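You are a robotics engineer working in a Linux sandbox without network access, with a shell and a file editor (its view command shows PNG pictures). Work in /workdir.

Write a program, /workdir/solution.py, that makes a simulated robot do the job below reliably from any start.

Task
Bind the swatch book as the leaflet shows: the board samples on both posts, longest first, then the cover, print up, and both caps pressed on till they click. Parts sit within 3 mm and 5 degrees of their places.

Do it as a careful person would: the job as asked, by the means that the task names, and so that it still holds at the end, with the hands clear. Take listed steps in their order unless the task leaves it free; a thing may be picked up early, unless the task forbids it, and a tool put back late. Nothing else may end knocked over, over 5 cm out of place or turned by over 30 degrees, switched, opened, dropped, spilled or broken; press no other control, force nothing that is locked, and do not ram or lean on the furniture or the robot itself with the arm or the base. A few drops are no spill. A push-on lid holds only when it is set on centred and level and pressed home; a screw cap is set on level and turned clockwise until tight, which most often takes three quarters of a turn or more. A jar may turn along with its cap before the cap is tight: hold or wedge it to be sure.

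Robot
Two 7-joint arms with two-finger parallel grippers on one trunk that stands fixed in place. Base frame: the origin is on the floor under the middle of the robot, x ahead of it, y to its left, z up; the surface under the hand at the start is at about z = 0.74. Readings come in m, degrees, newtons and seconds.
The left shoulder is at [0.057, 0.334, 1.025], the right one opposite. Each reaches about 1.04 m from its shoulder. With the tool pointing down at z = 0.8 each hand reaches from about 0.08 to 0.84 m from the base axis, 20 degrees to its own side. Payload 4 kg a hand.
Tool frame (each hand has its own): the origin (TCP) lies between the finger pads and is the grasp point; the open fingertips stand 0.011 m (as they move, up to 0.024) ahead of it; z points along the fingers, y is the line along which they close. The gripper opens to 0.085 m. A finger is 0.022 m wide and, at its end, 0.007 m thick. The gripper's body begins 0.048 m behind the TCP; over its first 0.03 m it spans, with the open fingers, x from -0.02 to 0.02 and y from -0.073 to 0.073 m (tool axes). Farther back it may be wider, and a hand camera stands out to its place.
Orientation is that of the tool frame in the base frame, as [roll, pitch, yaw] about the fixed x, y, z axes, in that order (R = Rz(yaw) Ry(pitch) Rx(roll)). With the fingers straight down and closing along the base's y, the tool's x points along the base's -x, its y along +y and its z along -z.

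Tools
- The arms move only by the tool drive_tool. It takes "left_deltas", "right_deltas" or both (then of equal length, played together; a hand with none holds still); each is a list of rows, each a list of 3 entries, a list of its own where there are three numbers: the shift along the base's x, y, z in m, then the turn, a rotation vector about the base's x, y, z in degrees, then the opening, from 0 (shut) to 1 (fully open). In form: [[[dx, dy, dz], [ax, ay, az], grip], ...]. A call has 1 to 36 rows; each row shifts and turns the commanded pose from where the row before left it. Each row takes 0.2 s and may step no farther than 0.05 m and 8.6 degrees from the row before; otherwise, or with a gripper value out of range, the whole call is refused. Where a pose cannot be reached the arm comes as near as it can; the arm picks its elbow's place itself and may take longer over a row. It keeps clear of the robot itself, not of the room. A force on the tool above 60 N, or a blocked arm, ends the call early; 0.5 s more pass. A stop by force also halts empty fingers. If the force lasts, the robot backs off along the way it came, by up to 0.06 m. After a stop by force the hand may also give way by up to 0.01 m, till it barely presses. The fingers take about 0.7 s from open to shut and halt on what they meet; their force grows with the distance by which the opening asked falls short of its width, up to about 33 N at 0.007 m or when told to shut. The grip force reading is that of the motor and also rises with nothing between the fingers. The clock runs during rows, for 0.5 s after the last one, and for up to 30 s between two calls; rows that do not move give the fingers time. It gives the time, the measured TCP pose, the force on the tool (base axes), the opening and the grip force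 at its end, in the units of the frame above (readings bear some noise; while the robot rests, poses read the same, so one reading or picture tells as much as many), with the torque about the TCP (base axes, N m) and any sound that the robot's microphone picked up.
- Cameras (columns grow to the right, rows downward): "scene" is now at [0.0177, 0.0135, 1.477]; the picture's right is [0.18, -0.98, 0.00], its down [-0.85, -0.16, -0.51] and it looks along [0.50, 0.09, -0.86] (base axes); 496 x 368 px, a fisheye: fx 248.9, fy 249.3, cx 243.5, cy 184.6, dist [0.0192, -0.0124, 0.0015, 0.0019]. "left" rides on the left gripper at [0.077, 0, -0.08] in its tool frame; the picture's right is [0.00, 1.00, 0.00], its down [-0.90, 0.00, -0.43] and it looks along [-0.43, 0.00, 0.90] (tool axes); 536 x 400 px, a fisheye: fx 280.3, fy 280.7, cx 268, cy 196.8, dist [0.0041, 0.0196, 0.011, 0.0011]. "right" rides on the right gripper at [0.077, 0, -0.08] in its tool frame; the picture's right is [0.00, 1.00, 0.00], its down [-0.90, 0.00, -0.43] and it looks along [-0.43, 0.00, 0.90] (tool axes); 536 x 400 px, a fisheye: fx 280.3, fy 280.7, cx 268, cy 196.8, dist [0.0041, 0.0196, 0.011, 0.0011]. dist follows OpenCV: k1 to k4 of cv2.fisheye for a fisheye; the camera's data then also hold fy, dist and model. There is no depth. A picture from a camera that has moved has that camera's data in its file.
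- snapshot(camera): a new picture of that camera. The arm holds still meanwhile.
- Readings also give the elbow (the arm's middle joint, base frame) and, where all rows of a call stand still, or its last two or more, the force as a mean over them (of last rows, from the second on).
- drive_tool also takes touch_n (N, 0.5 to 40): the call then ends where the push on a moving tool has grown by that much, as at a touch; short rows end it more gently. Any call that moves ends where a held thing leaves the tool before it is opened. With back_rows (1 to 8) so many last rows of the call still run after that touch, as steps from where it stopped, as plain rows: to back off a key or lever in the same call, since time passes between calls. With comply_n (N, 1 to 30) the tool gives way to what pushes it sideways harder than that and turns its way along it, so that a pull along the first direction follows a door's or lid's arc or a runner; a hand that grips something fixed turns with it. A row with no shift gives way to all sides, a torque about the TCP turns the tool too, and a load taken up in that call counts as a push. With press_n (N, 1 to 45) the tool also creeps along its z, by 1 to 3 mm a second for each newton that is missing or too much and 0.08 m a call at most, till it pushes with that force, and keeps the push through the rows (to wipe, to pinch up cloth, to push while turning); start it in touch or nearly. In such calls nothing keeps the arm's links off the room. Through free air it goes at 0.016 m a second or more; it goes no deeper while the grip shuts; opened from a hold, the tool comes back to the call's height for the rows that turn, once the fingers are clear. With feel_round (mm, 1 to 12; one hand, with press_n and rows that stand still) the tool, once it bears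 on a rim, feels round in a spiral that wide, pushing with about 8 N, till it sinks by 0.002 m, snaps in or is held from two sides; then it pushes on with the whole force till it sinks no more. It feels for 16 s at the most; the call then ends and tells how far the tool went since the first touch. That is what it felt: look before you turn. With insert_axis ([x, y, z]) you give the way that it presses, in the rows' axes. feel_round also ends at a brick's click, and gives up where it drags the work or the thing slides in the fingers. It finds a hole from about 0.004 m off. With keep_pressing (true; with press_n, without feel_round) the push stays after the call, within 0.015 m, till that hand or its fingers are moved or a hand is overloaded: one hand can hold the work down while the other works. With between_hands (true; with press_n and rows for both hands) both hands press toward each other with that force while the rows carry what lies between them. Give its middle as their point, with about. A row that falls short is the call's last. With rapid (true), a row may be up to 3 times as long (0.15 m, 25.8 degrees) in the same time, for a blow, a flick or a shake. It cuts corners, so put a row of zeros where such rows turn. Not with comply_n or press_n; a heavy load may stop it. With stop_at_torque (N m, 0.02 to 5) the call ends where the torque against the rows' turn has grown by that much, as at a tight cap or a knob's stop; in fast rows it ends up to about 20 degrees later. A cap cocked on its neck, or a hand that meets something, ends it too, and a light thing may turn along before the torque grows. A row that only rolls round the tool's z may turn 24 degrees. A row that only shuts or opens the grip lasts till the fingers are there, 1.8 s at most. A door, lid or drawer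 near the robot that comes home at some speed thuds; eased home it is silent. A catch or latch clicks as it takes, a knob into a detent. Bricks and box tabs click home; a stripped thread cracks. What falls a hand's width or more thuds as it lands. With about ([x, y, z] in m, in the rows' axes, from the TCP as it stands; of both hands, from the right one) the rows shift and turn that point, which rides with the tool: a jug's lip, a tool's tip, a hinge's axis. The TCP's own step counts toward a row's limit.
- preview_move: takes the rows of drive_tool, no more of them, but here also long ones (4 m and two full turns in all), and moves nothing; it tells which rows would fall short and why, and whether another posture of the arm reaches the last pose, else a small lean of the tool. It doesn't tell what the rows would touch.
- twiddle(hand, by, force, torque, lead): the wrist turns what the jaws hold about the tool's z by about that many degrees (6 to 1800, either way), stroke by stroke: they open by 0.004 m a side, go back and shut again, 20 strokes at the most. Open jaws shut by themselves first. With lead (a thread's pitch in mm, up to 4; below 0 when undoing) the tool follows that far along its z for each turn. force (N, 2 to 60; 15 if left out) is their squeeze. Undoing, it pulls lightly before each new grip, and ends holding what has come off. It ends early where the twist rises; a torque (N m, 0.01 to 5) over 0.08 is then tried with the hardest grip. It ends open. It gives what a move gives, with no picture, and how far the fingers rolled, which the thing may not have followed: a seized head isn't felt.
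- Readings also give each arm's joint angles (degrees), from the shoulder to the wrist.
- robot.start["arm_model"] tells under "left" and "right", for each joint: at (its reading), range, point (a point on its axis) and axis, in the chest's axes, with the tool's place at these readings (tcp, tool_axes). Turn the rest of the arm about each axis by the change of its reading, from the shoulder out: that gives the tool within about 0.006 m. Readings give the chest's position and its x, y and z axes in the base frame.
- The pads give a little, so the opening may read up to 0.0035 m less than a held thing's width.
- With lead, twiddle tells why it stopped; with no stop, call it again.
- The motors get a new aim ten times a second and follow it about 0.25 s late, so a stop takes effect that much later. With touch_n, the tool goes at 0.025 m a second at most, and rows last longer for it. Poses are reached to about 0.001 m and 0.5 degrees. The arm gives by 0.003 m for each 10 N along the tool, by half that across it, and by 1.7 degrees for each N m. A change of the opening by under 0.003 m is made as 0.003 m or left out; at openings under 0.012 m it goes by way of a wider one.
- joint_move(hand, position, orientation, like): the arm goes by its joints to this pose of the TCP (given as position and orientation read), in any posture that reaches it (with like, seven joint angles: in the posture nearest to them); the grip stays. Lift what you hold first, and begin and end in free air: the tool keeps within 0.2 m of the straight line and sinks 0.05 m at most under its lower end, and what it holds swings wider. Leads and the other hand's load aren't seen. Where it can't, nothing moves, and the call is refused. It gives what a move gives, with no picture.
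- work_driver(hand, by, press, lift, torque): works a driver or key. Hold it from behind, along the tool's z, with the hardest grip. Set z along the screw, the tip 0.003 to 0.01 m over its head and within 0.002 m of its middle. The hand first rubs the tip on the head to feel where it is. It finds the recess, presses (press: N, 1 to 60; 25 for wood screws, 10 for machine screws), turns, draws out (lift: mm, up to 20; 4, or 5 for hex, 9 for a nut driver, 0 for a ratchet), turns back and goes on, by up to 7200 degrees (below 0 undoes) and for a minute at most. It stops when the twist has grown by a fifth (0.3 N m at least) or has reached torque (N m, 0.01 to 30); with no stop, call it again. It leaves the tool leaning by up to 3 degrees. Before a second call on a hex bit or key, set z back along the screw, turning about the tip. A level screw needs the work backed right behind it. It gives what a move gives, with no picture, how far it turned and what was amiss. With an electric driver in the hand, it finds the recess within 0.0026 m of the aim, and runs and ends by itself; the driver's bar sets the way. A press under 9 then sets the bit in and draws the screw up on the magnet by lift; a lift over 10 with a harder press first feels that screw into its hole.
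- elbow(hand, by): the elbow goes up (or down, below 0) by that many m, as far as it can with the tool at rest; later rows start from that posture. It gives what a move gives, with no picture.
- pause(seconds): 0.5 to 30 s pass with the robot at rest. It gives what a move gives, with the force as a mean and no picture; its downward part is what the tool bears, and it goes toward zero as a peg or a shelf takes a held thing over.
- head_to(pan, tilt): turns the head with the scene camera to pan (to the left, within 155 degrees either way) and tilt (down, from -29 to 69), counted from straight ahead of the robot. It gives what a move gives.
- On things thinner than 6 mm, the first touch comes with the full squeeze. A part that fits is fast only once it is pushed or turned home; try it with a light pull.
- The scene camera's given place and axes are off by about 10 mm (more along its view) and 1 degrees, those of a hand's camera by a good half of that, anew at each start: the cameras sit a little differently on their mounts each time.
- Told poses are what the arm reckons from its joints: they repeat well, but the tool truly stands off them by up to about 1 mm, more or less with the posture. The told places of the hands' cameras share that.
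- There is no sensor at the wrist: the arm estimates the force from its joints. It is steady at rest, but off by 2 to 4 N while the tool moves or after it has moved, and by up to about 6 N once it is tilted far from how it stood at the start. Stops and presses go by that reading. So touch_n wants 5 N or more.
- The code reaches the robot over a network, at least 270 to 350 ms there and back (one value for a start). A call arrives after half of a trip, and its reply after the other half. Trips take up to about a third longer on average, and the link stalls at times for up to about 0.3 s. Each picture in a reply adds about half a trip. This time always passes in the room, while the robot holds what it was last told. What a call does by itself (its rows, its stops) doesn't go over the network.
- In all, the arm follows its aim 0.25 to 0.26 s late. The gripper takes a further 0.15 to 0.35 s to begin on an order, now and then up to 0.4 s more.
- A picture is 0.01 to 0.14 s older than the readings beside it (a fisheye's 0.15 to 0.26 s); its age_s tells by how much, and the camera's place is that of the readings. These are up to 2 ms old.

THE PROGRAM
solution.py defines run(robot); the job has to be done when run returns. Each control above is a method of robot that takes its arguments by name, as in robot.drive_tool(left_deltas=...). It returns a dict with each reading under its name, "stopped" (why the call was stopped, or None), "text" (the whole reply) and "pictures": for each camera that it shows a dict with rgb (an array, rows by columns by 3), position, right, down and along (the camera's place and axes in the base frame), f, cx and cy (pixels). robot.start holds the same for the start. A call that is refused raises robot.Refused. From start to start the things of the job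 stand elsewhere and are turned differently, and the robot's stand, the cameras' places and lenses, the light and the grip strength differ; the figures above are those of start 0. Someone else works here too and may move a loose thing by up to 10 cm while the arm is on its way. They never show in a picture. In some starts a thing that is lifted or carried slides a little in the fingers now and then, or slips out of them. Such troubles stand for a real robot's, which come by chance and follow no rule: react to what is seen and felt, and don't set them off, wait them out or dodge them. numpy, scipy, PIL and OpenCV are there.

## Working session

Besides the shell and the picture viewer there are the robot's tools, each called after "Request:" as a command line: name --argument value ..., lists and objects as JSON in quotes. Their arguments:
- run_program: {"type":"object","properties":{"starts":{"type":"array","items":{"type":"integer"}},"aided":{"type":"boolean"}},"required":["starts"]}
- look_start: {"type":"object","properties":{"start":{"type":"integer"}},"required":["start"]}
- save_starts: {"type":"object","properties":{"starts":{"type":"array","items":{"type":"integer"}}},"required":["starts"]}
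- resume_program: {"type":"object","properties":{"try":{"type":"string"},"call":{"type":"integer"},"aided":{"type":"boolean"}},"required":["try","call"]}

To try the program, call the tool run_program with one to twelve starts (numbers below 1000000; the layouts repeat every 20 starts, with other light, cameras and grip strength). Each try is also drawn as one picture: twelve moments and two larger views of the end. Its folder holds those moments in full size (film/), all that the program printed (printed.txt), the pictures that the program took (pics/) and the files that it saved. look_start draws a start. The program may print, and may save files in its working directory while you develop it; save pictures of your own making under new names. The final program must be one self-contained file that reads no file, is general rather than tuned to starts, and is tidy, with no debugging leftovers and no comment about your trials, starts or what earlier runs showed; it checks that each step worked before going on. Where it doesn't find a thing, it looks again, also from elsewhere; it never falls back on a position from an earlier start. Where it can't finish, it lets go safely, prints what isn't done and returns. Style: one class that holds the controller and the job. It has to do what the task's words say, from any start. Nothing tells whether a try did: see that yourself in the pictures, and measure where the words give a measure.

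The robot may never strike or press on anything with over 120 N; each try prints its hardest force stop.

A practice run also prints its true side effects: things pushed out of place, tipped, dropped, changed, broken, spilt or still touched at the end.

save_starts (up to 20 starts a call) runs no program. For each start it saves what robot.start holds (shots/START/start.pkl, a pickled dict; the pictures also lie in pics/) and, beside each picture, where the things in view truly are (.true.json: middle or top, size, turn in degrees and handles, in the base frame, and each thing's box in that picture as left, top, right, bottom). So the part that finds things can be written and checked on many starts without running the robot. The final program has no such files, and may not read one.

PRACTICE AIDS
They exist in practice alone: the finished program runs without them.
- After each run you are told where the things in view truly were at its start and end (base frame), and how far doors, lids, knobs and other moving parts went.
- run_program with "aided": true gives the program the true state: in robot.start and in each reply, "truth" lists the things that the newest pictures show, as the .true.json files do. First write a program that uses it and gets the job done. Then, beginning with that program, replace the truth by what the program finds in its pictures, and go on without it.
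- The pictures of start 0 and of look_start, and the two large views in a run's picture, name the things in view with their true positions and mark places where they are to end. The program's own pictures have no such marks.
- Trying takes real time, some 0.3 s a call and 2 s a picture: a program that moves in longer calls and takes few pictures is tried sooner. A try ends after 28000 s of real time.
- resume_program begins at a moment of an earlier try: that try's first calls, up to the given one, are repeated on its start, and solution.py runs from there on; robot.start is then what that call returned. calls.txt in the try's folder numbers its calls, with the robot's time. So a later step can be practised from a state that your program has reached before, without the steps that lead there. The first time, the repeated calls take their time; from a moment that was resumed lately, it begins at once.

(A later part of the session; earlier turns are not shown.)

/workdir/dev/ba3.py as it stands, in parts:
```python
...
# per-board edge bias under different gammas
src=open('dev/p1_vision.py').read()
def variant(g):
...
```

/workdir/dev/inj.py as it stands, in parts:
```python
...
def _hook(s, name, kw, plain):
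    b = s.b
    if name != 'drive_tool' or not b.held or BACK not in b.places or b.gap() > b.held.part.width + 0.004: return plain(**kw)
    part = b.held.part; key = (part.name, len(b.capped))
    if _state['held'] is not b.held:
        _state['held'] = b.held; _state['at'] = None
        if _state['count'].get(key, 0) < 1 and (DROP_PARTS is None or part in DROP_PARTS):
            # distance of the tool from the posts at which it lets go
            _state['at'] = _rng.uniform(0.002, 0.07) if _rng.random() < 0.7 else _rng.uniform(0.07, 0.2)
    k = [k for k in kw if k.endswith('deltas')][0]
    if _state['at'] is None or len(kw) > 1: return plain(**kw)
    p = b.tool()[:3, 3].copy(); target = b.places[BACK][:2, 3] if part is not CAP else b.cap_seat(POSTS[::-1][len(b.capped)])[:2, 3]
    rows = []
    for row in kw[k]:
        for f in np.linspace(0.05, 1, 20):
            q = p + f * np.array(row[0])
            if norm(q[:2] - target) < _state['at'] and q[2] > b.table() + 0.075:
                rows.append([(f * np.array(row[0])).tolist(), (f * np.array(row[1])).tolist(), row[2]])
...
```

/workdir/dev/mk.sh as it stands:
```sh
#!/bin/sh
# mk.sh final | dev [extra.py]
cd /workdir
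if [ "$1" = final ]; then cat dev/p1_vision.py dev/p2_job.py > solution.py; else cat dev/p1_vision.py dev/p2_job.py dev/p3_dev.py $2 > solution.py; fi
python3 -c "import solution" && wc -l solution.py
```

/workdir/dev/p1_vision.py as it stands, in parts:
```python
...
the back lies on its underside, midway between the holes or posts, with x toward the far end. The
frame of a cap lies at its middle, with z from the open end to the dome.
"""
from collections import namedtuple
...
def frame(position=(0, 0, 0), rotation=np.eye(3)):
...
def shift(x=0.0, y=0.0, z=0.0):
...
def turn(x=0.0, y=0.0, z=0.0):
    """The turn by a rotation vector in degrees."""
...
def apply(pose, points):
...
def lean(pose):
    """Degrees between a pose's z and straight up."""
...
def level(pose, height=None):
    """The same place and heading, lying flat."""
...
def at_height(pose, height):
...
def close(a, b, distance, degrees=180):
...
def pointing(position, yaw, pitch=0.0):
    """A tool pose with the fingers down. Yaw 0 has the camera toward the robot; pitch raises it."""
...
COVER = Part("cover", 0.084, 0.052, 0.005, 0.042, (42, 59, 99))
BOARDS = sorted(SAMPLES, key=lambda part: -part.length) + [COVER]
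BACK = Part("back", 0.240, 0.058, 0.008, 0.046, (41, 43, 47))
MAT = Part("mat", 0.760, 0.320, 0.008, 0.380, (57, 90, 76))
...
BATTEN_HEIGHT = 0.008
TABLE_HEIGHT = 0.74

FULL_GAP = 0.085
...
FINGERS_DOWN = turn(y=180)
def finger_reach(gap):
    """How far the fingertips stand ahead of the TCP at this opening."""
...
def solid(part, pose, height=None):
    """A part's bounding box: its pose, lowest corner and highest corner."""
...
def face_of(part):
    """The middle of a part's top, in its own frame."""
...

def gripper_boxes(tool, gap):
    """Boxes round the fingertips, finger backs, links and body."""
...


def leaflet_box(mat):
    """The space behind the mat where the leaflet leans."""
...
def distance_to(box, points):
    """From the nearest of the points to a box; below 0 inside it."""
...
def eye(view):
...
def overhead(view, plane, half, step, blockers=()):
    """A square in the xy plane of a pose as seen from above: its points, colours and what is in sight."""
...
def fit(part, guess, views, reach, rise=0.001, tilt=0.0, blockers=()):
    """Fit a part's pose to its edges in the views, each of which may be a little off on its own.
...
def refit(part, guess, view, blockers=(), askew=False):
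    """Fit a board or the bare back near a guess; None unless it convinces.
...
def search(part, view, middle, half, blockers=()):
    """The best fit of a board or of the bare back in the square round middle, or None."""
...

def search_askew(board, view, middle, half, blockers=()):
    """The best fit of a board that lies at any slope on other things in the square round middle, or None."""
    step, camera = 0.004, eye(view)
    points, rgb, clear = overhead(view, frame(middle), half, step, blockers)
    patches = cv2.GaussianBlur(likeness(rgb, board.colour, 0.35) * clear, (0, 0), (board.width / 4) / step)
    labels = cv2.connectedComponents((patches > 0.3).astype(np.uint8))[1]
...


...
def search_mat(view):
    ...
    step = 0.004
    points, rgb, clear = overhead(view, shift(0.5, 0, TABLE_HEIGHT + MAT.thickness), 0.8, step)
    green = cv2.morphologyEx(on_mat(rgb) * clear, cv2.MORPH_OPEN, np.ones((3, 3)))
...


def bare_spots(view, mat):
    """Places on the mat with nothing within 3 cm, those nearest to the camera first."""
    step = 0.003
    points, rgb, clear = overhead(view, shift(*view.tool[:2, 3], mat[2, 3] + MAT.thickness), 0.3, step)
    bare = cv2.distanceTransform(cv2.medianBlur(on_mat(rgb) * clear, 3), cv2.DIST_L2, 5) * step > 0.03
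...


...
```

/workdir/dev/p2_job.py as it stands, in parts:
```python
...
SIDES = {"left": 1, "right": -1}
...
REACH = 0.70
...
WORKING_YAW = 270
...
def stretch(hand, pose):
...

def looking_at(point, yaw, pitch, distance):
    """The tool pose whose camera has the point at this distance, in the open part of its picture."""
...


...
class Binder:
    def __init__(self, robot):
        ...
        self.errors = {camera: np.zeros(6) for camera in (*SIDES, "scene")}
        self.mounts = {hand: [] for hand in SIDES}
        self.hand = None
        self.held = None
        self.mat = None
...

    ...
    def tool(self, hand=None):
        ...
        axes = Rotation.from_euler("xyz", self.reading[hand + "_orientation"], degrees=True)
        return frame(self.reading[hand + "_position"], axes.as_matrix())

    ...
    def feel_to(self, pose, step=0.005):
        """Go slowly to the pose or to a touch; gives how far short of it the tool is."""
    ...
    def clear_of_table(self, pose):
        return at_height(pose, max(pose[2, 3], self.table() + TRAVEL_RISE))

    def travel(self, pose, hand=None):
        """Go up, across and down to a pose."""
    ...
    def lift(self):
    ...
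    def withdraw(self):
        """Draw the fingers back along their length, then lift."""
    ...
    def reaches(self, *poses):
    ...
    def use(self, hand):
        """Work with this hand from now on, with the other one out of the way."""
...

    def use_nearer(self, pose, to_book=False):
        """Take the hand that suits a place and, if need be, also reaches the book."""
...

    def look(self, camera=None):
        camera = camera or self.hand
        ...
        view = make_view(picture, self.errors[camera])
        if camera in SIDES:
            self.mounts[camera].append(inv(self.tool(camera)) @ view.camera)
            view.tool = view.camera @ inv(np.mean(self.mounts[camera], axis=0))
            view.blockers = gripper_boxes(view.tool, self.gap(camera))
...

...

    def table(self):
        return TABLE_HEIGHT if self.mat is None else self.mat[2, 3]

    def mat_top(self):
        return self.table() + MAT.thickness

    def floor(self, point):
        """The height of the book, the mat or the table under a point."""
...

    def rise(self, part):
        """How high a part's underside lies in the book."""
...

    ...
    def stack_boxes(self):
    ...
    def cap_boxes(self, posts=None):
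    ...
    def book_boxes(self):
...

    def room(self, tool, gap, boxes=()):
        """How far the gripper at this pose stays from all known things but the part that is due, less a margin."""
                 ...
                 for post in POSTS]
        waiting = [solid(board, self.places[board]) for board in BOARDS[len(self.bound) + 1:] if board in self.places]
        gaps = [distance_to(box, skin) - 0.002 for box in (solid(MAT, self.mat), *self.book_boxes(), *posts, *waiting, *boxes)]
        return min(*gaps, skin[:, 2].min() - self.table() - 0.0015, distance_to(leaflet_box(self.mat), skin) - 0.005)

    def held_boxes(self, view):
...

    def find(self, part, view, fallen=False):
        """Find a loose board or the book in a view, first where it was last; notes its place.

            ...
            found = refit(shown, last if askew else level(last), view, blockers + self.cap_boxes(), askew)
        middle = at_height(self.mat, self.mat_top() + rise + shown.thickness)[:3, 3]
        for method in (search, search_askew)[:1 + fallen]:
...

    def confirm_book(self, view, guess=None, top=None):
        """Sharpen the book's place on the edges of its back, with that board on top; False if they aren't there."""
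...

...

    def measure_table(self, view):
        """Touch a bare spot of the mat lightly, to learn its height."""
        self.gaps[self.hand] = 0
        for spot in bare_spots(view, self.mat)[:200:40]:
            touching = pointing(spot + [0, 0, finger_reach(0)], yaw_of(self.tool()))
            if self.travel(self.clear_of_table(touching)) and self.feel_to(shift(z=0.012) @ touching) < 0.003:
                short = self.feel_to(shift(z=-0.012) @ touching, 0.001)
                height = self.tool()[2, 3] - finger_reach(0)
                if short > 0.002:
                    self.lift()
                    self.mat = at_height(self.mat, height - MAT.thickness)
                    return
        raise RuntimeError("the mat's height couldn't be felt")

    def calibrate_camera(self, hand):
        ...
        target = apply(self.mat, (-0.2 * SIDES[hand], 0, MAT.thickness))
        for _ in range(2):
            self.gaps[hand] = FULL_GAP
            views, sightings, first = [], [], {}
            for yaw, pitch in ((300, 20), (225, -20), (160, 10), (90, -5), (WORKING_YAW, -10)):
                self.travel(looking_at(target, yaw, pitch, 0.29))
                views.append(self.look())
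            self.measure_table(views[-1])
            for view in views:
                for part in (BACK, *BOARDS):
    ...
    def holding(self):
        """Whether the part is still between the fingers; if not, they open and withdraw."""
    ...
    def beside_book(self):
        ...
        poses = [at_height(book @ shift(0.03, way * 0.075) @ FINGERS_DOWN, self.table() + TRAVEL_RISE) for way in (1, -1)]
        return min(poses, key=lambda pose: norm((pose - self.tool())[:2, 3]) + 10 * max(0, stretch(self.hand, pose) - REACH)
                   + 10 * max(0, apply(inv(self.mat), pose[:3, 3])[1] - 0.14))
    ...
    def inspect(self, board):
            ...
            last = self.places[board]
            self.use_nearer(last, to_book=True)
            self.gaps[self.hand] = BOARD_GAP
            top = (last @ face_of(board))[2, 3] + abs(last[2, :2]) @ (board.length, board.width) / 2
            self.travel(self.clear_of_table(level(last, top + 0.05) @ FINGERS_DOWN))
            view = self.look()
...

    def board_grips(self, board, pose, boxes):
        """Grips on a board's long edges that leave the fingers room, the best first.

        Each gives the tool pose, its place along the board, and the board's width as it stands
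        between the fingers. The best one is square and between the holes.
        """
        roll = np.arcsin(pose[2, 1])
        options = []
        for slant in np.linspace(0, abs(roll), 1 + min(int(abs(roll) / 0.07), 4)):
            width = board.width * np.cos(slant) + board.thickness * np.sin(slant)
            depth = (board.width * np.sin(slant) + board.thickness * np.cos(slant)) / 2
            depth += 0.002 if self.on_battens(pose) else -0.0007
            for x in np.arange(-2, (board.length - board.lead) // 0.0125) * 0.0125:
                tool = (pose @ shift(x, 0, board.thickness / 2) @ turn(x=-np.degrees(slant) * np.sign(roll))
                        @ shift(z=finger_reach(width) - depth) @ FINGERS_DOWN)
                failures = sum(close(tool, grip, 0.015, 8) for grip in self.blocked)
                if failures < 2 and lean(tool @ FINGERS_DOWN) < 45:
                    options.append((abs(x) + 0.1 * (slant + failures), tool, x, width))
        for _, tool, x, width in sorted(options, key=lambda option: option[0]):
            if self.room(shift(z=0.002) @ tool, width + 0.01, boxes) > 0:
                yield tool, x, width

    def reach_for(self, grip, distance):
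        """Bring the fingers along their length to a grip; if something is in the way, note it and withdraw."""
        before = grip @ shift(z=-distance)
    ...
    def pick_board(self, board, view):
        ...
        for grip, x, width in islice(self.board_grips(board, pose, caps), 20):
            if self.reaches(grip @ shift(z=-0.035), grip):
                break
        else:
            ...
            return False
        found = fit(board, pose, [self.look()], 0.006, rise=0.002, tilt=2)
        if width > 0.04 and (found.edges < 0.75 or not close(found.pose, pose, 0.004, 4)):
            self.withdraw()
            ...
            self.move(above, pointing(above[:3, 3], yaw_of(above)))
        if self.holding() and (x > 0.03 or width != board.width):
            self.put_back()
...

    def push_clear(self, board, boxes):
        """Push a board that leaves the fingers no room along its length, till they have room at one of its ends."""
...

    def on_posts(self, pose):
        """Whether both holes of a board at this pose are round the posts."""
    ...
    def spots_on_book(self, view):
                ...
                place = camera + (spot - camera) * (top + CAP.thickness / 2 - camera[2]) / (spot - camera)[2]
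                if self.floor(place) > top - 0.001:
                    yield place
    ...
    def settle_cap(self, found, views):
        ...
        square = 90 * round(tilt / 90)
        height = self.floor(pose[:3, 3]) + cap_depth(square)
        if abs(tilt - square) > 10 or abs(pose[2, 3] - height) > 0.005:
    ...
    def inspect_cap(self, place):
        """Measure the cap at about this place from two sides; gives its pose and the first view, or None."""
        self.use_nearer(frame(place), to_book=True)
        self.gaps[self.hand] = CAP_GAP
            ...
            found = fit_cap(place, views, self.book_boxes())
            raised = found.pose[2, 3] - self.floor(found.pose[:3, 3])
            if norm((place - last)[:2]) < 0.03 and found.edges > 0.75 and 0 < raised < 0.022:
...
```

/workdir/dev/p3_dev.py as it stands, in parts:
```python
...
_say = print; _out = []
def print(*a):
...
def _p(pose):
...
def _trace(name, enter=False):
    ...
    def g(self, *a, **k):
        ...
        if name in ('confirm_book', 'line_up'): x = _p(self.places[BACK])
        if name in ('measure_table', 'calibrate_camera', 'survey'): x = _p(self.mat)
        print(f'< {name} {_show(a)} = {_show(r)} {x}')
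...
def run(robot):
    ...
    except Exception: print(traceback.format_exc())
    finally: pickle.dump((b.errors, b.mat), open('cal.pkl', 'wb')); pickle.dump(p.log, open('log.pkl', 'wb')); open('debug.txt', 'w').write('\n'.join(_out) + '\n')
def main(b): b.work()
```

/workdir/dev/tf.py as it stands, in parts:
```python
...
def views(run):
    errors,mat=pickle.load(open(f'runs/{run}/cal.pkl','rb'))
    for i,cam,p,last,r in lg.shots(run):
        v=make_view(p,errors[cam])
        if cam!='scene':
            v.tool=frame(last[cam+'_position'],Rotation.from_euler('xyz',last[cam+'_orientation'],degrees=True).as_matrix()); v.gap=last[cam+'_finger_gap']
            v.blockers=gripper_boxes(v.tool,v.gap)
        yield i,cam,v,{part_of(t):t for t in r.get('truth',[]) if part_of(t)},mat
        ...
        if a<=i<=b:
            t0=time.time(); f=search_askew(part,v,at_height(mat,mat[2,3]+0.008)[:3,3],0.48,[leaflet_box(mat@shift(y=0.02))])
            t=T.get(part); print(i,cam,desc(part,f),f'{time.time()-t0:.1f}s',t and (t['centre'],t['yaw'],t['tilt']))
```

```bash
cd /workdir; cat > dev/x2.py <<'E'
def main(b):
    b.hand='left'; b.gaps['left']=0
    def show(tag):
        r=b.reading; _say(tag, np.array(r[b.hand+'_position'])*1e3, r[b.hand+'_wrist_force'], r[b.hand+'_finger_gap'])
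    b.lift()
    for x,y in ((0.546,0.329),(0.53,0.35),(0.497,0.345),(0.447,0.345),(0.546,0.28),(0.546,0.2),(0.546,0.15),(0.47,0.1),(0.47,0.0),(0.62,0.08)):
        t=pointing((x,y,0.772),270)
        b.travel(shift(z=0.012)@t)
        b.feel_to(shift(z=-0.012)@t,0.001); show('touch')
    b.lift()
E
sh dev/mk.sh dev dev/x2.py
```

```text
1515 solution.py
```

Request:
resume_program --try "013_start43" --call 34

```text
start 43: the program ran to its end; ended at 172 s after 22 calls; force stops 0; side effects: none; picture: runs/015_start43/film.png
truly, at the start (base frame, m): honeycomb board sample middle [0.397, 0.25, 0.761], turned -88.0 degrees; double wall board sample middle [0.597, 0.25, 0.759], turned -92.0 degrees; foam board sample middle [0.397, -0.25, 0.758], turned -89.0 degrees; red flute board sample middle [0.597, -0.25, 0.758], turned -91.0 degrees; grey chip board sample middle [0.497, 0.25, 0.758], turned -87.0 degrees; gold foil board sample middle [0.497, -0.25, 0.758], turned -93.0 degrees; swatch book cover middle [0.387, 0.03, 0.758], turned -90.0 degrees; post cap middle [0.481, -0.046, 0.755], turned 36.0 degrees; post cap middle [0.65, 0.001, 0.755], turned 21.0 degrees; swatch book back middle [0.547, 0.0, 0.777], turned -90.0 degrees; swatch work board middle [0.497, 0.0, 0.748], turned -90.0 degrees; swatch book leaflet middle [0.815, 0.015, 0.873], turned -93.0 degrees
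truly, at the end (base frame, m): honeycomb board sample middle [0.397, 0.25, 0.761], turned -88.0 degrees; double wall board sample middle [0.597, 0.25, 0.759], turned -92.0 degrees; foam board sample middle [0.397, -0.25, 0.758], turned -89.0 degrees; red flute board sample middle [0.597, -0.25, 0.758], turned -91.0 degrees; grey chip board sample middle [0.497, 0.25, 0.758], turned -87.0 degrees; gold foil board sample middle [0.497, -0.25, 0.758], turned -93.0 degrees; swatch book cover middle [0.387, 0.03, 0.758], turned -90.0 degrees; swatch book back middle [0.547, 0.0, 0.777], turned -90.0 degrees; swatch work board middle [0.497, 0.0, 0.748], turned -90.0 degrees; swatch book leaflet middle [0.815, 0.015, 0.873], turned -93.0 degrees
touch [546.4 328.7 770. ] [0.7, 1.4, 1.7] 0.0
touch [530.  349.9 769.9] [1.0, 0.7, 1.3] 0.0
touch [497.4 345.2 770. ] [1.4, 0.5, 0.2] 0.0
touch [446.7 345.4 770.4] [1.2, 0.6, 2.2] 0.0
touch [546.  279.6 769.7] [0.4, -0.3, 1.0] 0.0
touch [545.9 200.5 769.9] [0.7, 2.9, 1.3] 0.0
touch [545.8 149.8 769.6] [1.1, 1.0, 1.7] 0.0
touch [469.9 100.1 770. ] [1.4, 1.2, 3.0] 0.0
touch [469.9  -0.  769.6] [1.8, 0.8, 1.5] 0.0
touch [619.9  79.9 769.3] [2.3, 0.6, 3.0] 0.0
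```

```bash
cd /workdir; grep "< calibrate " runs/013_start4[1-4]/debug.txt; cat > dev/t.py <<'E'
import sys; sys.path.insert(0,'dev')
from tf import *
run=sys.argv[1]
L=lg.log(run)
print([ (h, max(r[h+'_gripper_force'] for n,k,r in L[:40] if isinstance(r,dict) and h+'_gripper_force' in r)) for h in ('left','right')])
for i,cam,v,T,mat in views(run):
    if cam=='scene': continue
    out=[]
    for part,t in T.items():
        if part is BACK or t['tilt']>2: continue
        c=np.array(t['centre']); g=frame(c)@turn(z=t['yaw'])@shift(-(part.length/2-part.lead),0,-part.thickness/2)
        if norm(c-v.tool[:3,3])>0.12: continue
        f=fit(part,g,[v],0.004,rise=0.005,tilt=1)
        if f.edges>0.9 and f.seen>0.4: out.append(f"{part.name[:5]} d{norm(c-v.tool[:3,3])*1e3:.0f} {(f.pose-g)[:3,3]*1e3}")
    if out and i<int(sys.argv[2]): print(i,cam,f'{v.gap*1e3:.0f}',out)
E
python3 dev/t.py 013_start43 110
```

```text
runs/013_start41/debug.txt:< calibrate n17 t[  6.1  -5.9 -11.6] r[-0.12, -0.2, 0.1] ok0.991
runs/013_start41/debug.txt:< calibrate n17 t[ 7.  -3.2  1.9] r[-0.33, -0.15, -0.29] ok0.956
runs/013_start42/debug.txt:< calibrate n19 t[  5.3   2.5 -10.7] r[-0.19, -0.6, 0.17] ok0.981
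runs/013_start42/debug.txt:< calibrate n18 t[2.8 4.9 4.8] r[0.05, 0.19, -0.35] ok0.958
runs/013_start43/debug.txt:< calibrate n16 t[-4.2  0.5  6.1] r[-0.09, -0.05, 0.27] ok0.994
runs/013_start43/debug.txt:< calibrate n19 t[-1.2 -2.3  1.4] r[-0.08, -0.18, 0.42] ok0.989
runs/013_start44/debug.txt:< calibrate n17 t[-0.4  2.3 -1. ] r[-0.13, -0.05, 0.08] ok0.998
runs/013_start44/debug.txt:< calibrate n19 t[ 1.7 -4.   0. ] r[-0.1, -0.26, -0.03] ok0.994
[('left', 30.9), ('right', 35.2)]
37 left 62 ['honey d106 [-1.8 -0.1 -0.5]']
44 left 62 ['honey d76 [-1.5 -0.1 -0.4]']
48 left 52 ['honey d77 [-2.1  1.8 -1.6]', 'cover d116 [-3.8  1.  -2.2]']
73 left 62 ['gold  d108 [-2.2  0.4 -2. ]']
81 left 61 ['honey d107 [-1.3  0.3 -0.7]']
83 left 61 ['honey d106 [-1.4  0.5 -0.4]']
90 left 61 ['honey d76 [-0.9  0.1 -0.2]']
94 left 52 ['honey d77 [-1.3  1.9 -1.5]', 'cover d116 [-3.6  0.7 -2.3]']
96 left 52 ['honey d77 [-1.7  1.5 -2.4]']
101 left 52 ['honey d77 [-2.4  1.5 -1.4]']
105 left 62 ['honey d107 [-3.1  1.9 -1.7]']
107 left 62 ['doubl d101 [-2.   0.3 -0.8]']
```

```bash
cd /workdir; cp dev/p1_vision.py dev/p1_bak2.py; cp dev/p2_job.py dev/p2_bak2.py; python3 - <<'E'
import re
p=open('dev/p1_vision.py').read(); s=open('dev/p2_job.py').read()
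def rep(t,a,b,n=1):
    assert t.count(a)>=1,(a)
    if n==1: assert t.count(a)==1,(a,t.count(a))
    return t.replace(a,b)
p=rep(p,"TABLE_HEIGHT = 0.74\n","TABLE = 0.74\nMAT_TOP = TABLE + MAT.thickness\n")
p=rep(p,"TABLE_HEIGHT + MAT.thickness","MAT_TOP")
p=rep(p,"TABLE_HEIGHT","TABLE")
p=rep(p,'''def bare_spots(view, mat):''','''def bare_spots(view):''')
p=rep(p,"mat[2, 3] + MAT.thickness), 0.3","MAT_TOP), 0.3")
p=rep(p,"frame of a cap lies at its middle, with z from the open end to the dome.\n","frame of a cap lies at its middle, with z from the open end to the dome. Each hand touches the mat\nonce, and its readings are then raised or lowered so that the mat's top is at MAT_TOP.\n")
s=rep(s,'''    def table(self):
        return TABLE_HEIGHT if self.mat is None else self.mat[2, 3]

    def mat_top(self):
        return self.table() + MAT.thickness

''','')
s=s.replace("self.table()","TABLE").replace("self.mat_top()","MAT_TOP").replace("bare_spots(view, self.mat)","bare_spots(view)")
s=rep(s,"        self.mounts = {hand: [] for hand in SIDES}\n","        self.mounts = {hand: [] for hand in SIDES}\n        self.offsets = dict.fromkeys(SIDES, 0.0)\n")
s=rep(s,'''        return frame(self.reading[hand + "_position"], axes.as_matrix())''','''        return shift(z=self.offsets[hand]) @ frame(self.reading[hand + "_position"], axes.as_matrix())''')
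s=rep(s,'''        if camera in SIDES:
            self.mounts''','''        if camera in SIDES:
            view.camera[2, 3] += self.offsets[camera]
            self.mounts''')
s=rep(s,'''    def measure_table(self, view):
        """Touch a bare spot of the mat lightly, to learn its height."""
        self.gaps[self.hand] = 0
''','''    def touch_mat(self, view):
        """Touch a bare spot of the mat lightly, to learn the height at which this hand meets it."""
        self.gaps[self.hand] = 0
''')
s=rep(s,'''                short = self.feel_to(shift(z=-0.012) @ touching, 0.001)
                height = self.tool()[2, 3] - finger_reach(0)
                if short > 0.002:
                    self.lift()
                    self.mat = at_height(self.mat, height - MAT.thickness)
                    return
''','''                if self.feel_to(shift(z=-0.012) @ touching, 0.001) > 0.002:
                    self.offsets[self.hand] += (touching - self.tool())[2, 3]
                    self.lift()
                    return
''')
s=rep(s,'''        for _ in range(2):
            self.gaps[hand] = FULL_GAP
            views, sightings, first = [], [], {}
''','''        for _ in range(2):
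            self.gaps[hand] = FULL_GAP
            self.travel(looking_at(target, WORKING_YAW, -10, 0.29))
            self.touch_mat(self.look())
            self.gaps[hand] = FULL_GAP
            views, sightings, first = [], [], {}
''')
s=rep(s,"            self.measure_table(views[-1])\n","")
open('dev/p1_vision.py','w').write(p); open('dev/p2_job.py','w').write(s)
d=open('dev/p3_dev.py').read()
d=d.replace("if name in ('measure_table', 'calibrate_camera', 'survey'): x = _p(self.mat)","if name in ('calibrate_camera', 'survey'): x = _p(self.mat)\n        if name == 'touch_mat': x = str({h: round(o * 1e3, 1) for h, o in self.offsets.items()})").replace("measure_table","touch_mat").replace("pickle.dump((b.errors, b.mat)","pickle.dump((b.errors, b.mat, b.offsets)")
open('dev/p3_dev.py','w').write(d)
i=open('dev/inj.py').read().replace("b.table()","TABLE"); open('dev/inj.py','w').write(i)
t=open('dev/tf.py').read().replace("errors,mat=pickle.load(open(f'runs/{run}/cal.pkl','rb'))","errors,mat,*off=pickle.load(open(f'runs/{run}/cal.pkl','rb')); off=off[0] if off else {}").replace("        if cam!='scene':\n","        if cam!='scene':\n            v.camera[2,3]+=off.get(cam,0)\n").replace("; v.gap=last","; v.tool[2,3]+=off.get(cam,0); v.gap=last")
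open('dev/tf.py','w').write(t)
E
grep -n "mat\[2\|TABLE" dev/p2_job.py | cut -c1-170; python3 dev/lg.py 013_start41 200-330 4 0.7
```

```text
106:        return at_height(pose, max(pose[2, 3], TABLE + TRAVEL_RISE))
159:        return max(tops, default=TABLE)
187:        return min(*gaps, skin[:, 2].min() - TABLE - 0.0015, distance_to(leaflet_box(self.mat), skin) - 0.005)
315:                        self.mat = level(found.pose, TABLE)
366:        poses = [at_height(book @ shift(0.03, way * 0.075) @ FINGERS_DOWN, TABLE + TRAVEL_RISE) for way in (1, -1)]
733:            self.travel(at_height(last @ shift(post + 0.01) @ FINGERS_DOWN, TABLE + TRAVEL_RISE + 0.01))
```

View /workdir/dev/v/a.png

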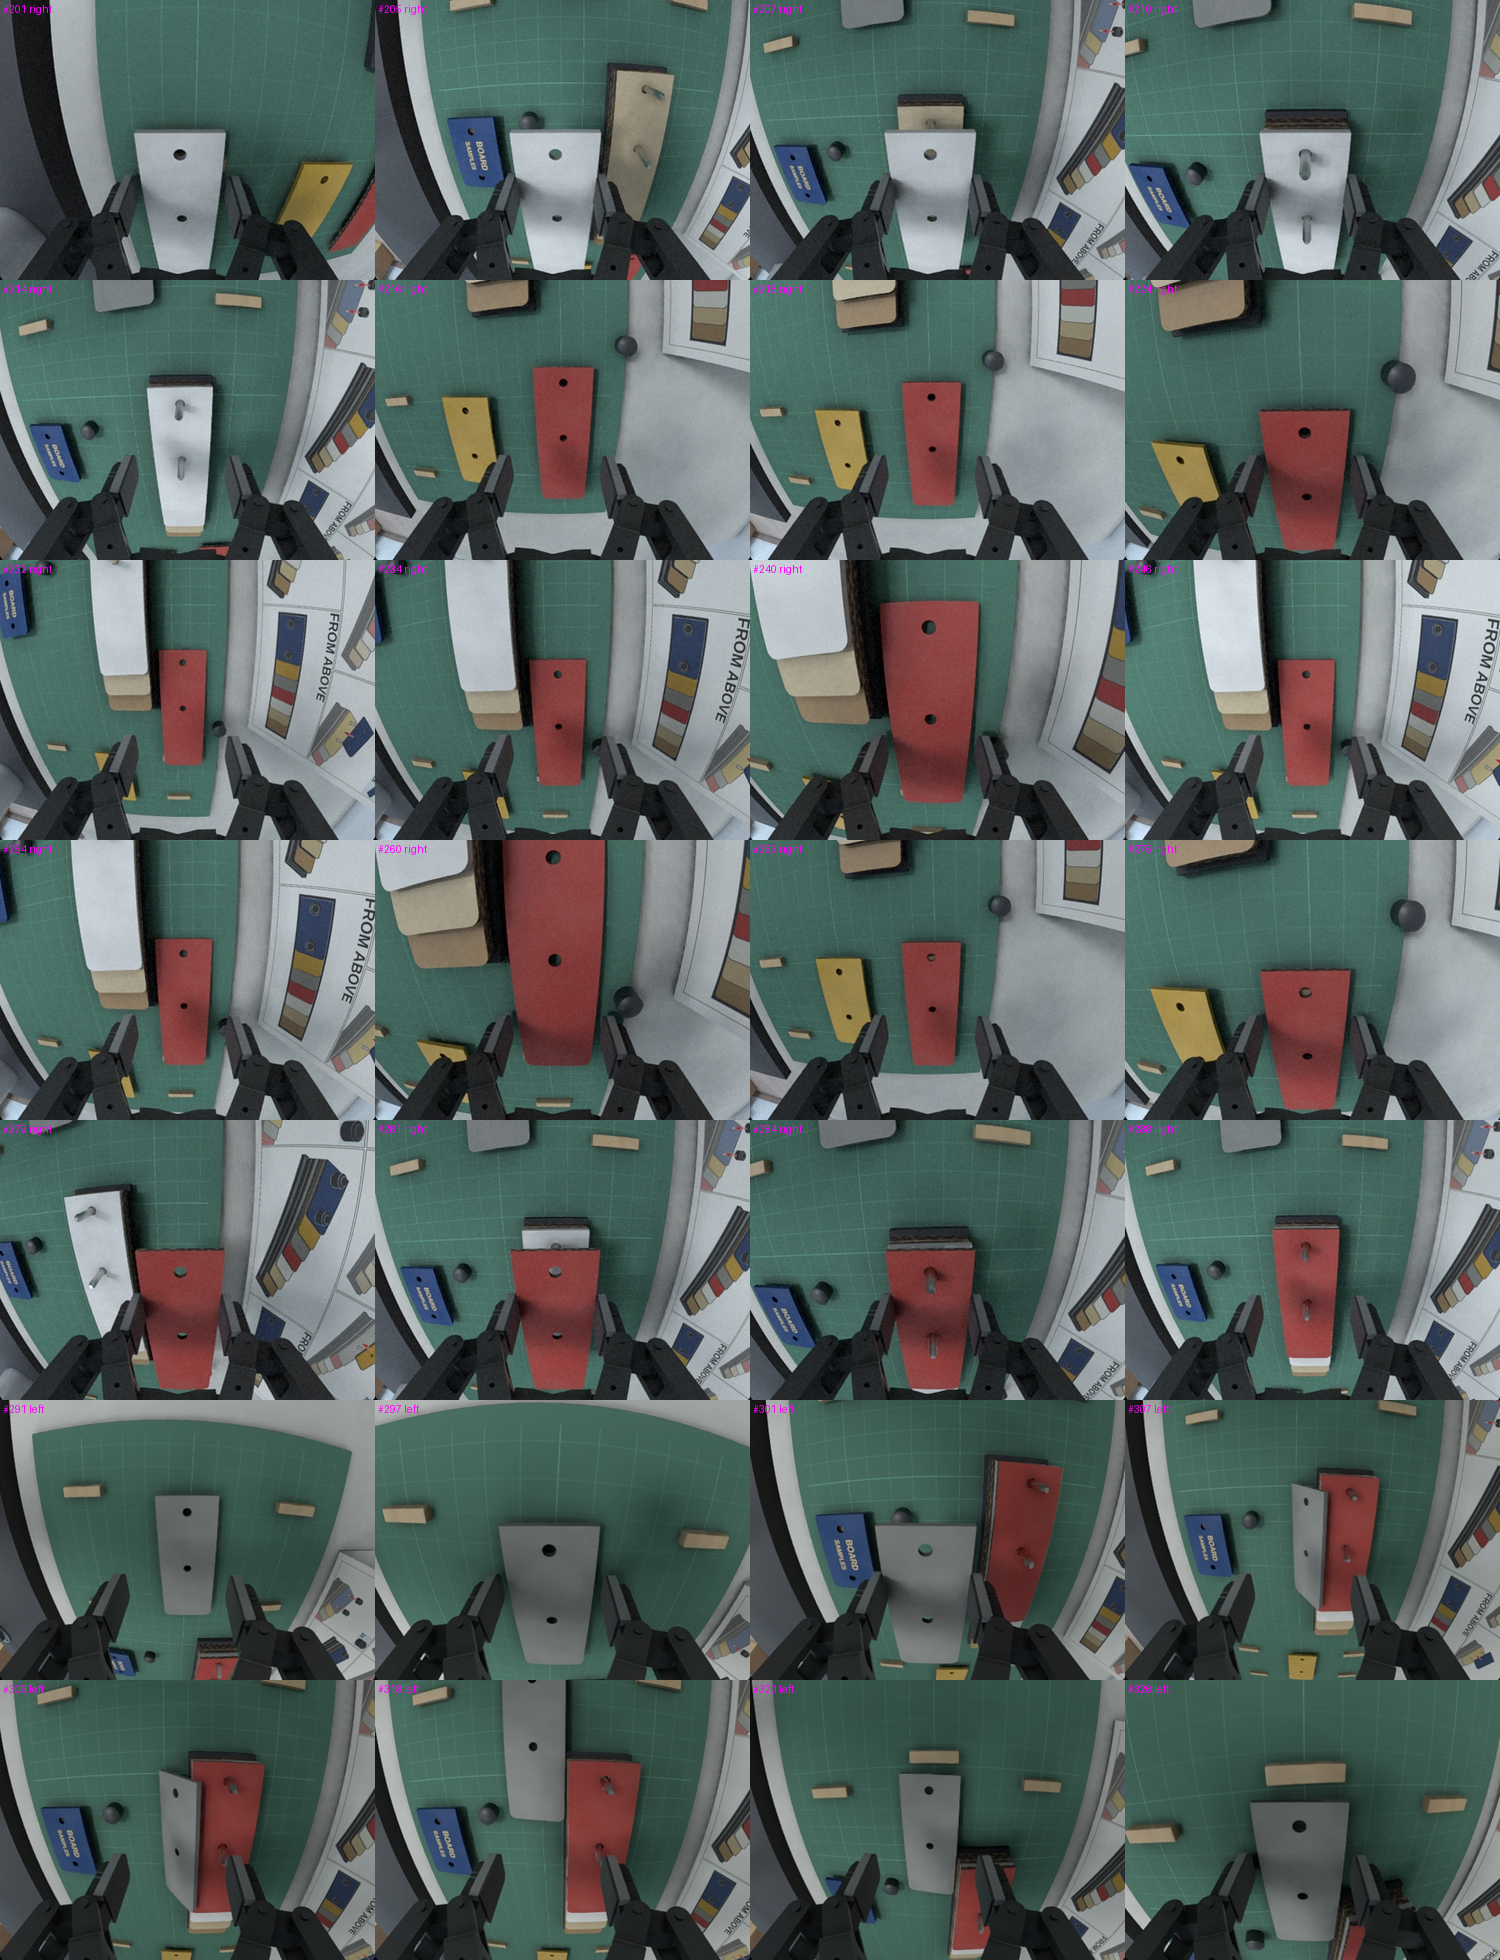

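```bash
cd /workdir; grep -h "< find" runs/010_*/debug.txt | grep -v None | sed -E 's/< find \(([a-z]+).* e([0-9.]+) r([0-9.]+) s([0-9.]+) m([0-9.]+).*/\1 \2 \3 \4 \5/' | python3 -c "
import sys,numpy as np,collections
D=collections.defaultdict(list)
for l in sys.stdin:
    a=l.split(); D[a[0]].append(list(map(float,a[1:])))
for k,v in D.items():
    v=np.array(v); print(k,len(v),'edges',np.percentile(v[:,0],[1,5,50]).round(2),'miss',np.percentile(v[:,3],[50,90,97,100]).round(2))
"; . dev/fn.sh; for s in 41 42 43 44; do story 013_start$s; done
```

```text
back 260 edges [0.83 0.88 1.  ] miss [0.17 0.39 0.54 0.63]
honeycomb 93 edges [0.84 0.93 1.  ] miss [0.12 0.16 0.23 0.29]
double 96 edges [0.88 0.98 1.  ] miss [0.08 0.17 0.18 0.29]
foam 95 edges [0.94 0.97 1.  ] miss [0.08 0.15 0.17 0.32]
red 96 edges [0.84 0.98 1.  ] miss [0.09 0.21 0.25 0.53]
grey 100 edges [0.98 0.99 1.  ] miss [0.1  0.19 0.22 0.52]
gold 95 edges [0.96 0.98 1.  ] miss [0.1  0.21 0.23 0.33]
cover 94 edges [0.83 0.93 1.  ] miss [0.16 0.28 0.35 0.4 ]
#34 bind ;#44 pick  True;#46 !! DROP honeycomb at 50;#50 line_up False;#64 put_back ;#68 pick  False;#78 pick  True;#85 line_up True;#91 bind ;#103 pick Tru;#105 !! DROP double wall at 44;#109 line_up False;#113 push_clear;#120 pick Fal;#133 pick Tru;#139 line_up True;#145 bind ;#158 pick  True;#160 !! DROP foam at 35;#164 line_up False;#166 seek ;#170 push_clear;#177 pick  False;#189 put_back ;#193 pick  False;#203 pick  True;#208 line_up True;#214 bind ;#226 pick  True;#226 !! DROP red flute at 178;#230 line_up False;#244 pick  False;#252 pick  False;#263 put_back ;#267 pick  False;#277 pick  True;#282 line_up True;#288 bind ;#299 pick  True;#301 !! DROP grey chip at 43;#305 line_up False;#309 push_clear;#316 pick  False;#330 pick  False;#342 pick  False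;#352 pick  True;#357 line_up True;#363 bind ;#373 pick  False;#383 pick  True;#385 !! DROP gold foil at 6;#389 line_up False;#391 seek ;#404 pick  False;#408 push_clear;#408 Stopped: the gold foil lies where the fi;
#34 bind ;#45 pick  True;#47 !! DROP honeycomb at 9;#51 line_up False;#53 seek ;#57 seek ;#61 seek ;#65 seek ;#69 push_clear;#76 pick  False;#90 put_back ;#94 pick  False;#104 pick  True;#109 line_up True;#115 bind ;#125 pick Tru;#125 !! DROP double wall at 107;#129 line_up False;#143 pick Tru;#149 line_up True;#155 bind ;#168 pick  True;#170 !! DROP foam at 31;#174 line_up False;#178 seek ;#182 push_clear;#189 pick  False;#200 pick  False;#212 pick  True;#219 line_up True;#225 bind ;#237 pick  True;#239 !! DROP red flute at 59;#243 line_up False;#247 push_clear;#255 pick  False;#257 seek ;#262 seek ;#266 seek ;#270 seek ;#274 Stopped: the red flute couldn't be measu;
#35 bind ;#46 pick  True;#48 !! DROP honeycomb at 65;#52 line_up False;#56 push_clear;#63 pick  False;#75 put_back ;#79 pick  False;#92 pick  True;#99 line_up True;#105 bind ;#115 pick Tru;#117 !! DROP double wall at 47;#121 line_up False;#125 push_clear;#125 Stopped: the double wall lies where the ;
#34 bind ;#44 pick  True;#46 !! DROP honeycomb at 57;#50 line_up False;#63 pick  True;#70 line_up True;#76 bind ;#86 pick Tru;#88 !! DROP double wall at 43;#92 line_up False;#96 push_clear;#103 pick Fal;#112 pick Fal;#119 pick Fal;#121 push_clear;#128 pick Fal;#136 pick Fal;#142 pick Fal;#144 push_clear;#152 pick Fal;#154 seek ;#162 seek ;#166 Stopped: the double wall couldn't be mea;
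```

```bash
cd /workdir; python3 - <<'E'
p=open('dev/p1_vision.py').read(); s=open('dev/p2_job.py').read()
def rep(t,a,b,n=1):
    assert t.count(a)==n,(a,t.count(a))
    return t.replace(a,b)
def swap(t,start,end,new):
    i=t.index(start); j=t.index(end,i); return t[:i]+new+t[j:]
p=rep(p,'''def gripper_boxes(tool, gap):''','''def underside(part, pose):
    """Points all along the lower edges of a board's long sides."""
    return apply(pose, [(x - part.lead, y * part.width / 2, 0) for x in np.linspace(0, part.length, 12) for y in (-1, 1)])


def gripper_boxes(tool, gap):''')
p=rep(p,'''def search_askew(board, view, middle, half, blockers=()):
    """The best fit of a board that lies at any slope on other things in the square round middle, or None."""
    step, camera = 0.004, eye(view)
    points, rgb, clear = overhead(view, frame(middle), half, step, blockers)
''','''def search_askew(board, view, middle, half, blockers, props):
    """The best fit of a board that lies at any slope, on or by the props, in the square round middle, or None."""
    step, camera = 0.004, eye(view)
    points, rgb, clear = overhead(view, frame(middle), half, step, blockers)
    blockers = [*blockers, *props]
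''')
s=swap(s,"    def use_nearer(","    def look(",'''    def use_nearer(self, pose, *further):
        """Take the hand that suits a place and also reaches the further ones."""
        self.use(min(SIDES, key=lambda hand: stretch(hand, pose) - 0.12 * (hand == self.hand)
                     + max(strain(hand, end) for end in (pose, *further) if end is not None)))

''')
s=rep(s,'''def looking_at(''','''def strain(hand, pose):
    """A cost that rises steeply beyond the hand's reach."""
    return 10 * max(0, stretch(hand, pose) - REACH)


def looking_at(''')
s=rep(s,'''norm((pose - self.tool())[:2, 3]) + 10 * max(0, stretch(self.hand, pose) - REACH)''','''norm((pose - self.tool())[:2, 3]) + strain(self.hand, pose)''')
s=rep(s,"self.use_nearer(last, to_book=True)","self.use_nearer(last, self.places.get(BACK), self.homes.get(board))")
s=rep(s,"self.use_nearer(frame(place), to_book=True)","self.use_nearer(frame(place), self.places[BACK])")
s=swap(s,"    def floor(","    def rise(",'''    def floor(self, point, boxes=()):
        """The height of the table, the mat or one of the boxes under a point."""
        tops = [pose[2, 3] + high[2] for pose, low, high in [solid(MAT, self.mat), *boxes]
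                if (abs(apply(inv(pose), point) - (low + high) / 2) < (high - low) / 2)[:2].all()]
        return max(tops, default=TABLE)

''')
s=rep(s,"self.floor(place) >","self.floor(place, self.stack_boxes()) >")
s=rep(s,"self.floor(pose[:3, 3])","self.floor(pose[:3, 3], self.stack_boxes())")
s=rep(s,"self.floor(found.pose[:3, 3])","self.floor(found.pose[:3, 3], self.stack_boxes())")
s=rep(s,'''        waiting = [solid(board, self.places[board]) for board in BOARDS[len(self.bound) + 1:] if board in self.places]
        gaps = [distance_to(box, skin) - 0.002 for box in (solid(MAT, self.mat), *self.book_boxes(), *posts, *waiting, *boxes)]
''','''        boxes = [solid(MAT, self.mat), *self.book_boxes(), *posts, *self.waiting_boxes(), *boxes]
        gaps = [distance_to(box, skin) - 0.002 for box in boxes]
''')
s=rep(s,'''    def room(self''','''    def waiting_boxes(self):
        return [solid(board, self.places[board]) for board in BOARDS[len(self.bound) + 1:] if board in self.places]

    def room(self''')
s=swap(s,"    def find(self","    def confirm_book(",'''    def sightings(self, part, view, fallen):
        """Fits of a loose board, or of what lies on top in the book: where it was last, then anywhere."""
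        shown = self.bound[-1] if part is BACK and self.bound else part
        rise = self.rise(shown) if part is BACK else BATTEN_HEIGHT
        blockers = self.held_boxes(view) + [leaflet_box(self.mat @ shift(y=0.02))]
        book = self.book_boxes() if fallen and BACK in self.places else []
        if part in self.places:
            last = self.places[part] @ shift(z=rise * (part is BACK))
            yield refit(shown, level(last), view, blockers + self.cap_boxes())
            if fallen:
                yield refit(shown, last, view, blockers + book, askew=True)
        middle = at_height(self.mat, MAT_TOP + rise + shown.thickness)[:3, 3]
        yield search(shown, view, middle, 0.48, blockers + book)
        if fallen:
            yield search_askew(shown, view, middle, 0.48, blockers, book)

    def find(self, part, view, fallen=False):
        """Find a loose board or the book in a view, and note its place.

        A board that may have fallen is also looked for at any slope, and partly behind the book.
        """
        best = None
        for found in filter(None, self.sightings(part, view, fallen)):
            best = min(best or found, found, key=lambda found: found.miss)
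            if not fallen or best.miss < 0.3:
                break
        if not best:
            return None
        pose = best.pose
        if part is BACK:
            if COVER in self.bound and pose[:3, 0] @ self.places[BACK][:3, 0] < 0:
                pose = pose @ turn(z=180)
            self.places[BACK] = level(pose, MAT_TOP)
        else:
            sunk = max(0, *(self.floor(point) - point[2] for point in underside(part, pose)))
            sight = eye(view) - (pose @ face_of(part))[:3, 3]
            self.places[part] = frame(sight * sunk / sight[2]) @ pose
        return best

''')
s=rep(s,"            top = (last @ face_of(board))[2, 3] + abs(last[2, :2]) @ (board.length, board.width) / 2\n","            top = underside(board, last)[:, 2].max() + board.thickness\n")
s=swap(s,"    def board_grips(","    def reach_for(",'''    def board_grips(self, board, pose, boxes):
        """Grips on a board's long edges that leave the fingers room, the best first.

        Each gives the tool pose, its place along the board, and the board's width as it stands
        between the fingers. The best one is deep, square and between the holes.
        """
        roll = np.arcsin(pose[2, 1])
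        slants = np.linspace(abs(roll), 0, 1 if abs(roll) < np.radians(15) else 5)
        places = np.arange(-2, (board.length - board.lead) // 0.0125) * 0.0125
        options = []
        for slant, past_edge, x in product(slants, (0.002, -0.0007), places):
            width = board.width * np.cos(slant) + board.thickness * np.sin(slant)
            depth = (board.width * np.sin(slant) + board.thickness * np.cos(slant)) / 2 + past_edge
            tool = (pose @ shift(x, 0, board.thickness / 2) @ turn(x=-np.degrees(slant) * np.sign(roll))
                    @ shift(z=finger_reach(width) - depth) @ FINGERS_DOWN)
            failures = sum(close(tool, grip, 0.015, 8) for grip in self.blocked)
            if failures < 2 and lean(tool @ FINGERS_DOWN) < 45:
                cost = abs(x) + 0.1 * (slant + failures) + 0.02 * (past_edge < 0) + strain(self.hand, tool)
                options.append((cost, tool, x, width))
        for _, tool, x, width in sorted(options, key=lambda option: option[0]):
            if self.room(shift(z=0.002) @ tool, width + 0.01, boxes) > 0:
                yield tool, x, width

''')
s=rep(s,"            if self.reaches(grip @ shift(z=-0.035), grip):\n","            before = grip @ shift(z=-0.035)\n            if self.reaches(at_height(before, max(before[2, 3], self.tool()[2, 3])), before, grip):\n")
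s=rep(s,"        if self.holding() and (x > 0.03 or width != board.width):","        if self.holding() and (x > 0.03 or lean(FINGERS_DOWN @ self.held.pose) > 4):")
s=rep(s,"        found = fit(board, pose, [self.look()], 0.006, rise=0.002, tilt=2)\n","        found = fit(board, pose, [self.look()], 0.006, rise=0.002, tilt=2, blockers=self.book_boxes())\n")
s=swap(s,"    def push_clear(","    def on_posts(",'''    def pushes(self, board, boxes):
        """The least push along a board, from either end, after which the fingers have room: a cost and a path each."""
        pose = self.places[board]
        flat = level(pose @ face_of(board), MAT_TOP + 0.001)
        for end in (1, -1):
            way = -end * flat[:3, 0]
            for distance in np.arange(0.01, 0.13, 0.01):
                pushed = frame(distance * way) @ pose
                grip = next(self.board_grips(board, pushed, boxes), None)
                if grip:
                    shoves = any(distance_to(box, underside(board, pushed)) < 0.008 for box in self.waiting_boxes())
                    for y in np.arange(-3, 4) * 0.008:
                        start = flat @ shift(end * (board.length / 2 + 0.016), y, finger_reach(0)) @ FINGERS_DOWN
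                        yield (distance + 0.06 * shoves + abs(y) + strain(self.hand, shift(x=0.02) @ grip[0]),
                               [frame(along * way) @ start for along in np.linspace(0, distance + 0.009, 5)])
                    break

    def push_clear(self, board, boxes):
        """Push a board that leaves the fingers no room along its length, till they have room at one of its ends."""
        for _, path in sorted(self.pushes(board, boxes), key=lambda push: push[0]):
            if (not any(close(path[0], grip, 0.005) for grip in self.blocked)
                    and min(self.room(shift(z=0.002) @ tool, 0, boxes) for tool in path) > 0):
                self.use_nearer(path[0], path[-1])
                self.gaps[self.hand] = 0
                if self.travel(self.clear_of_table(path[0])) and self.reach_for(path[0], 0.035):
                    self.feel_to(path[-1])
                    self.places[board] = frame((self.tool() - path[0])[:3, 3]) @ self.places[board]
                    self.withdraw()
                return
        raise RuntimeError(f"the {board.name} lies where the fingers can't take it")

''')
open('dev/p1_vision.py','w').write(p); open('dev/p2_job.py','w').write(s)
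E
sed -i 's/\[leaflet_box(mat@shift(y=0.02))\])/[leaflet_box(mat@shift(y=0.02))],[])/' dev/tf.py
sh dev/mk.sh dev dev/inj.py
```

```text
1580 solution.py
```

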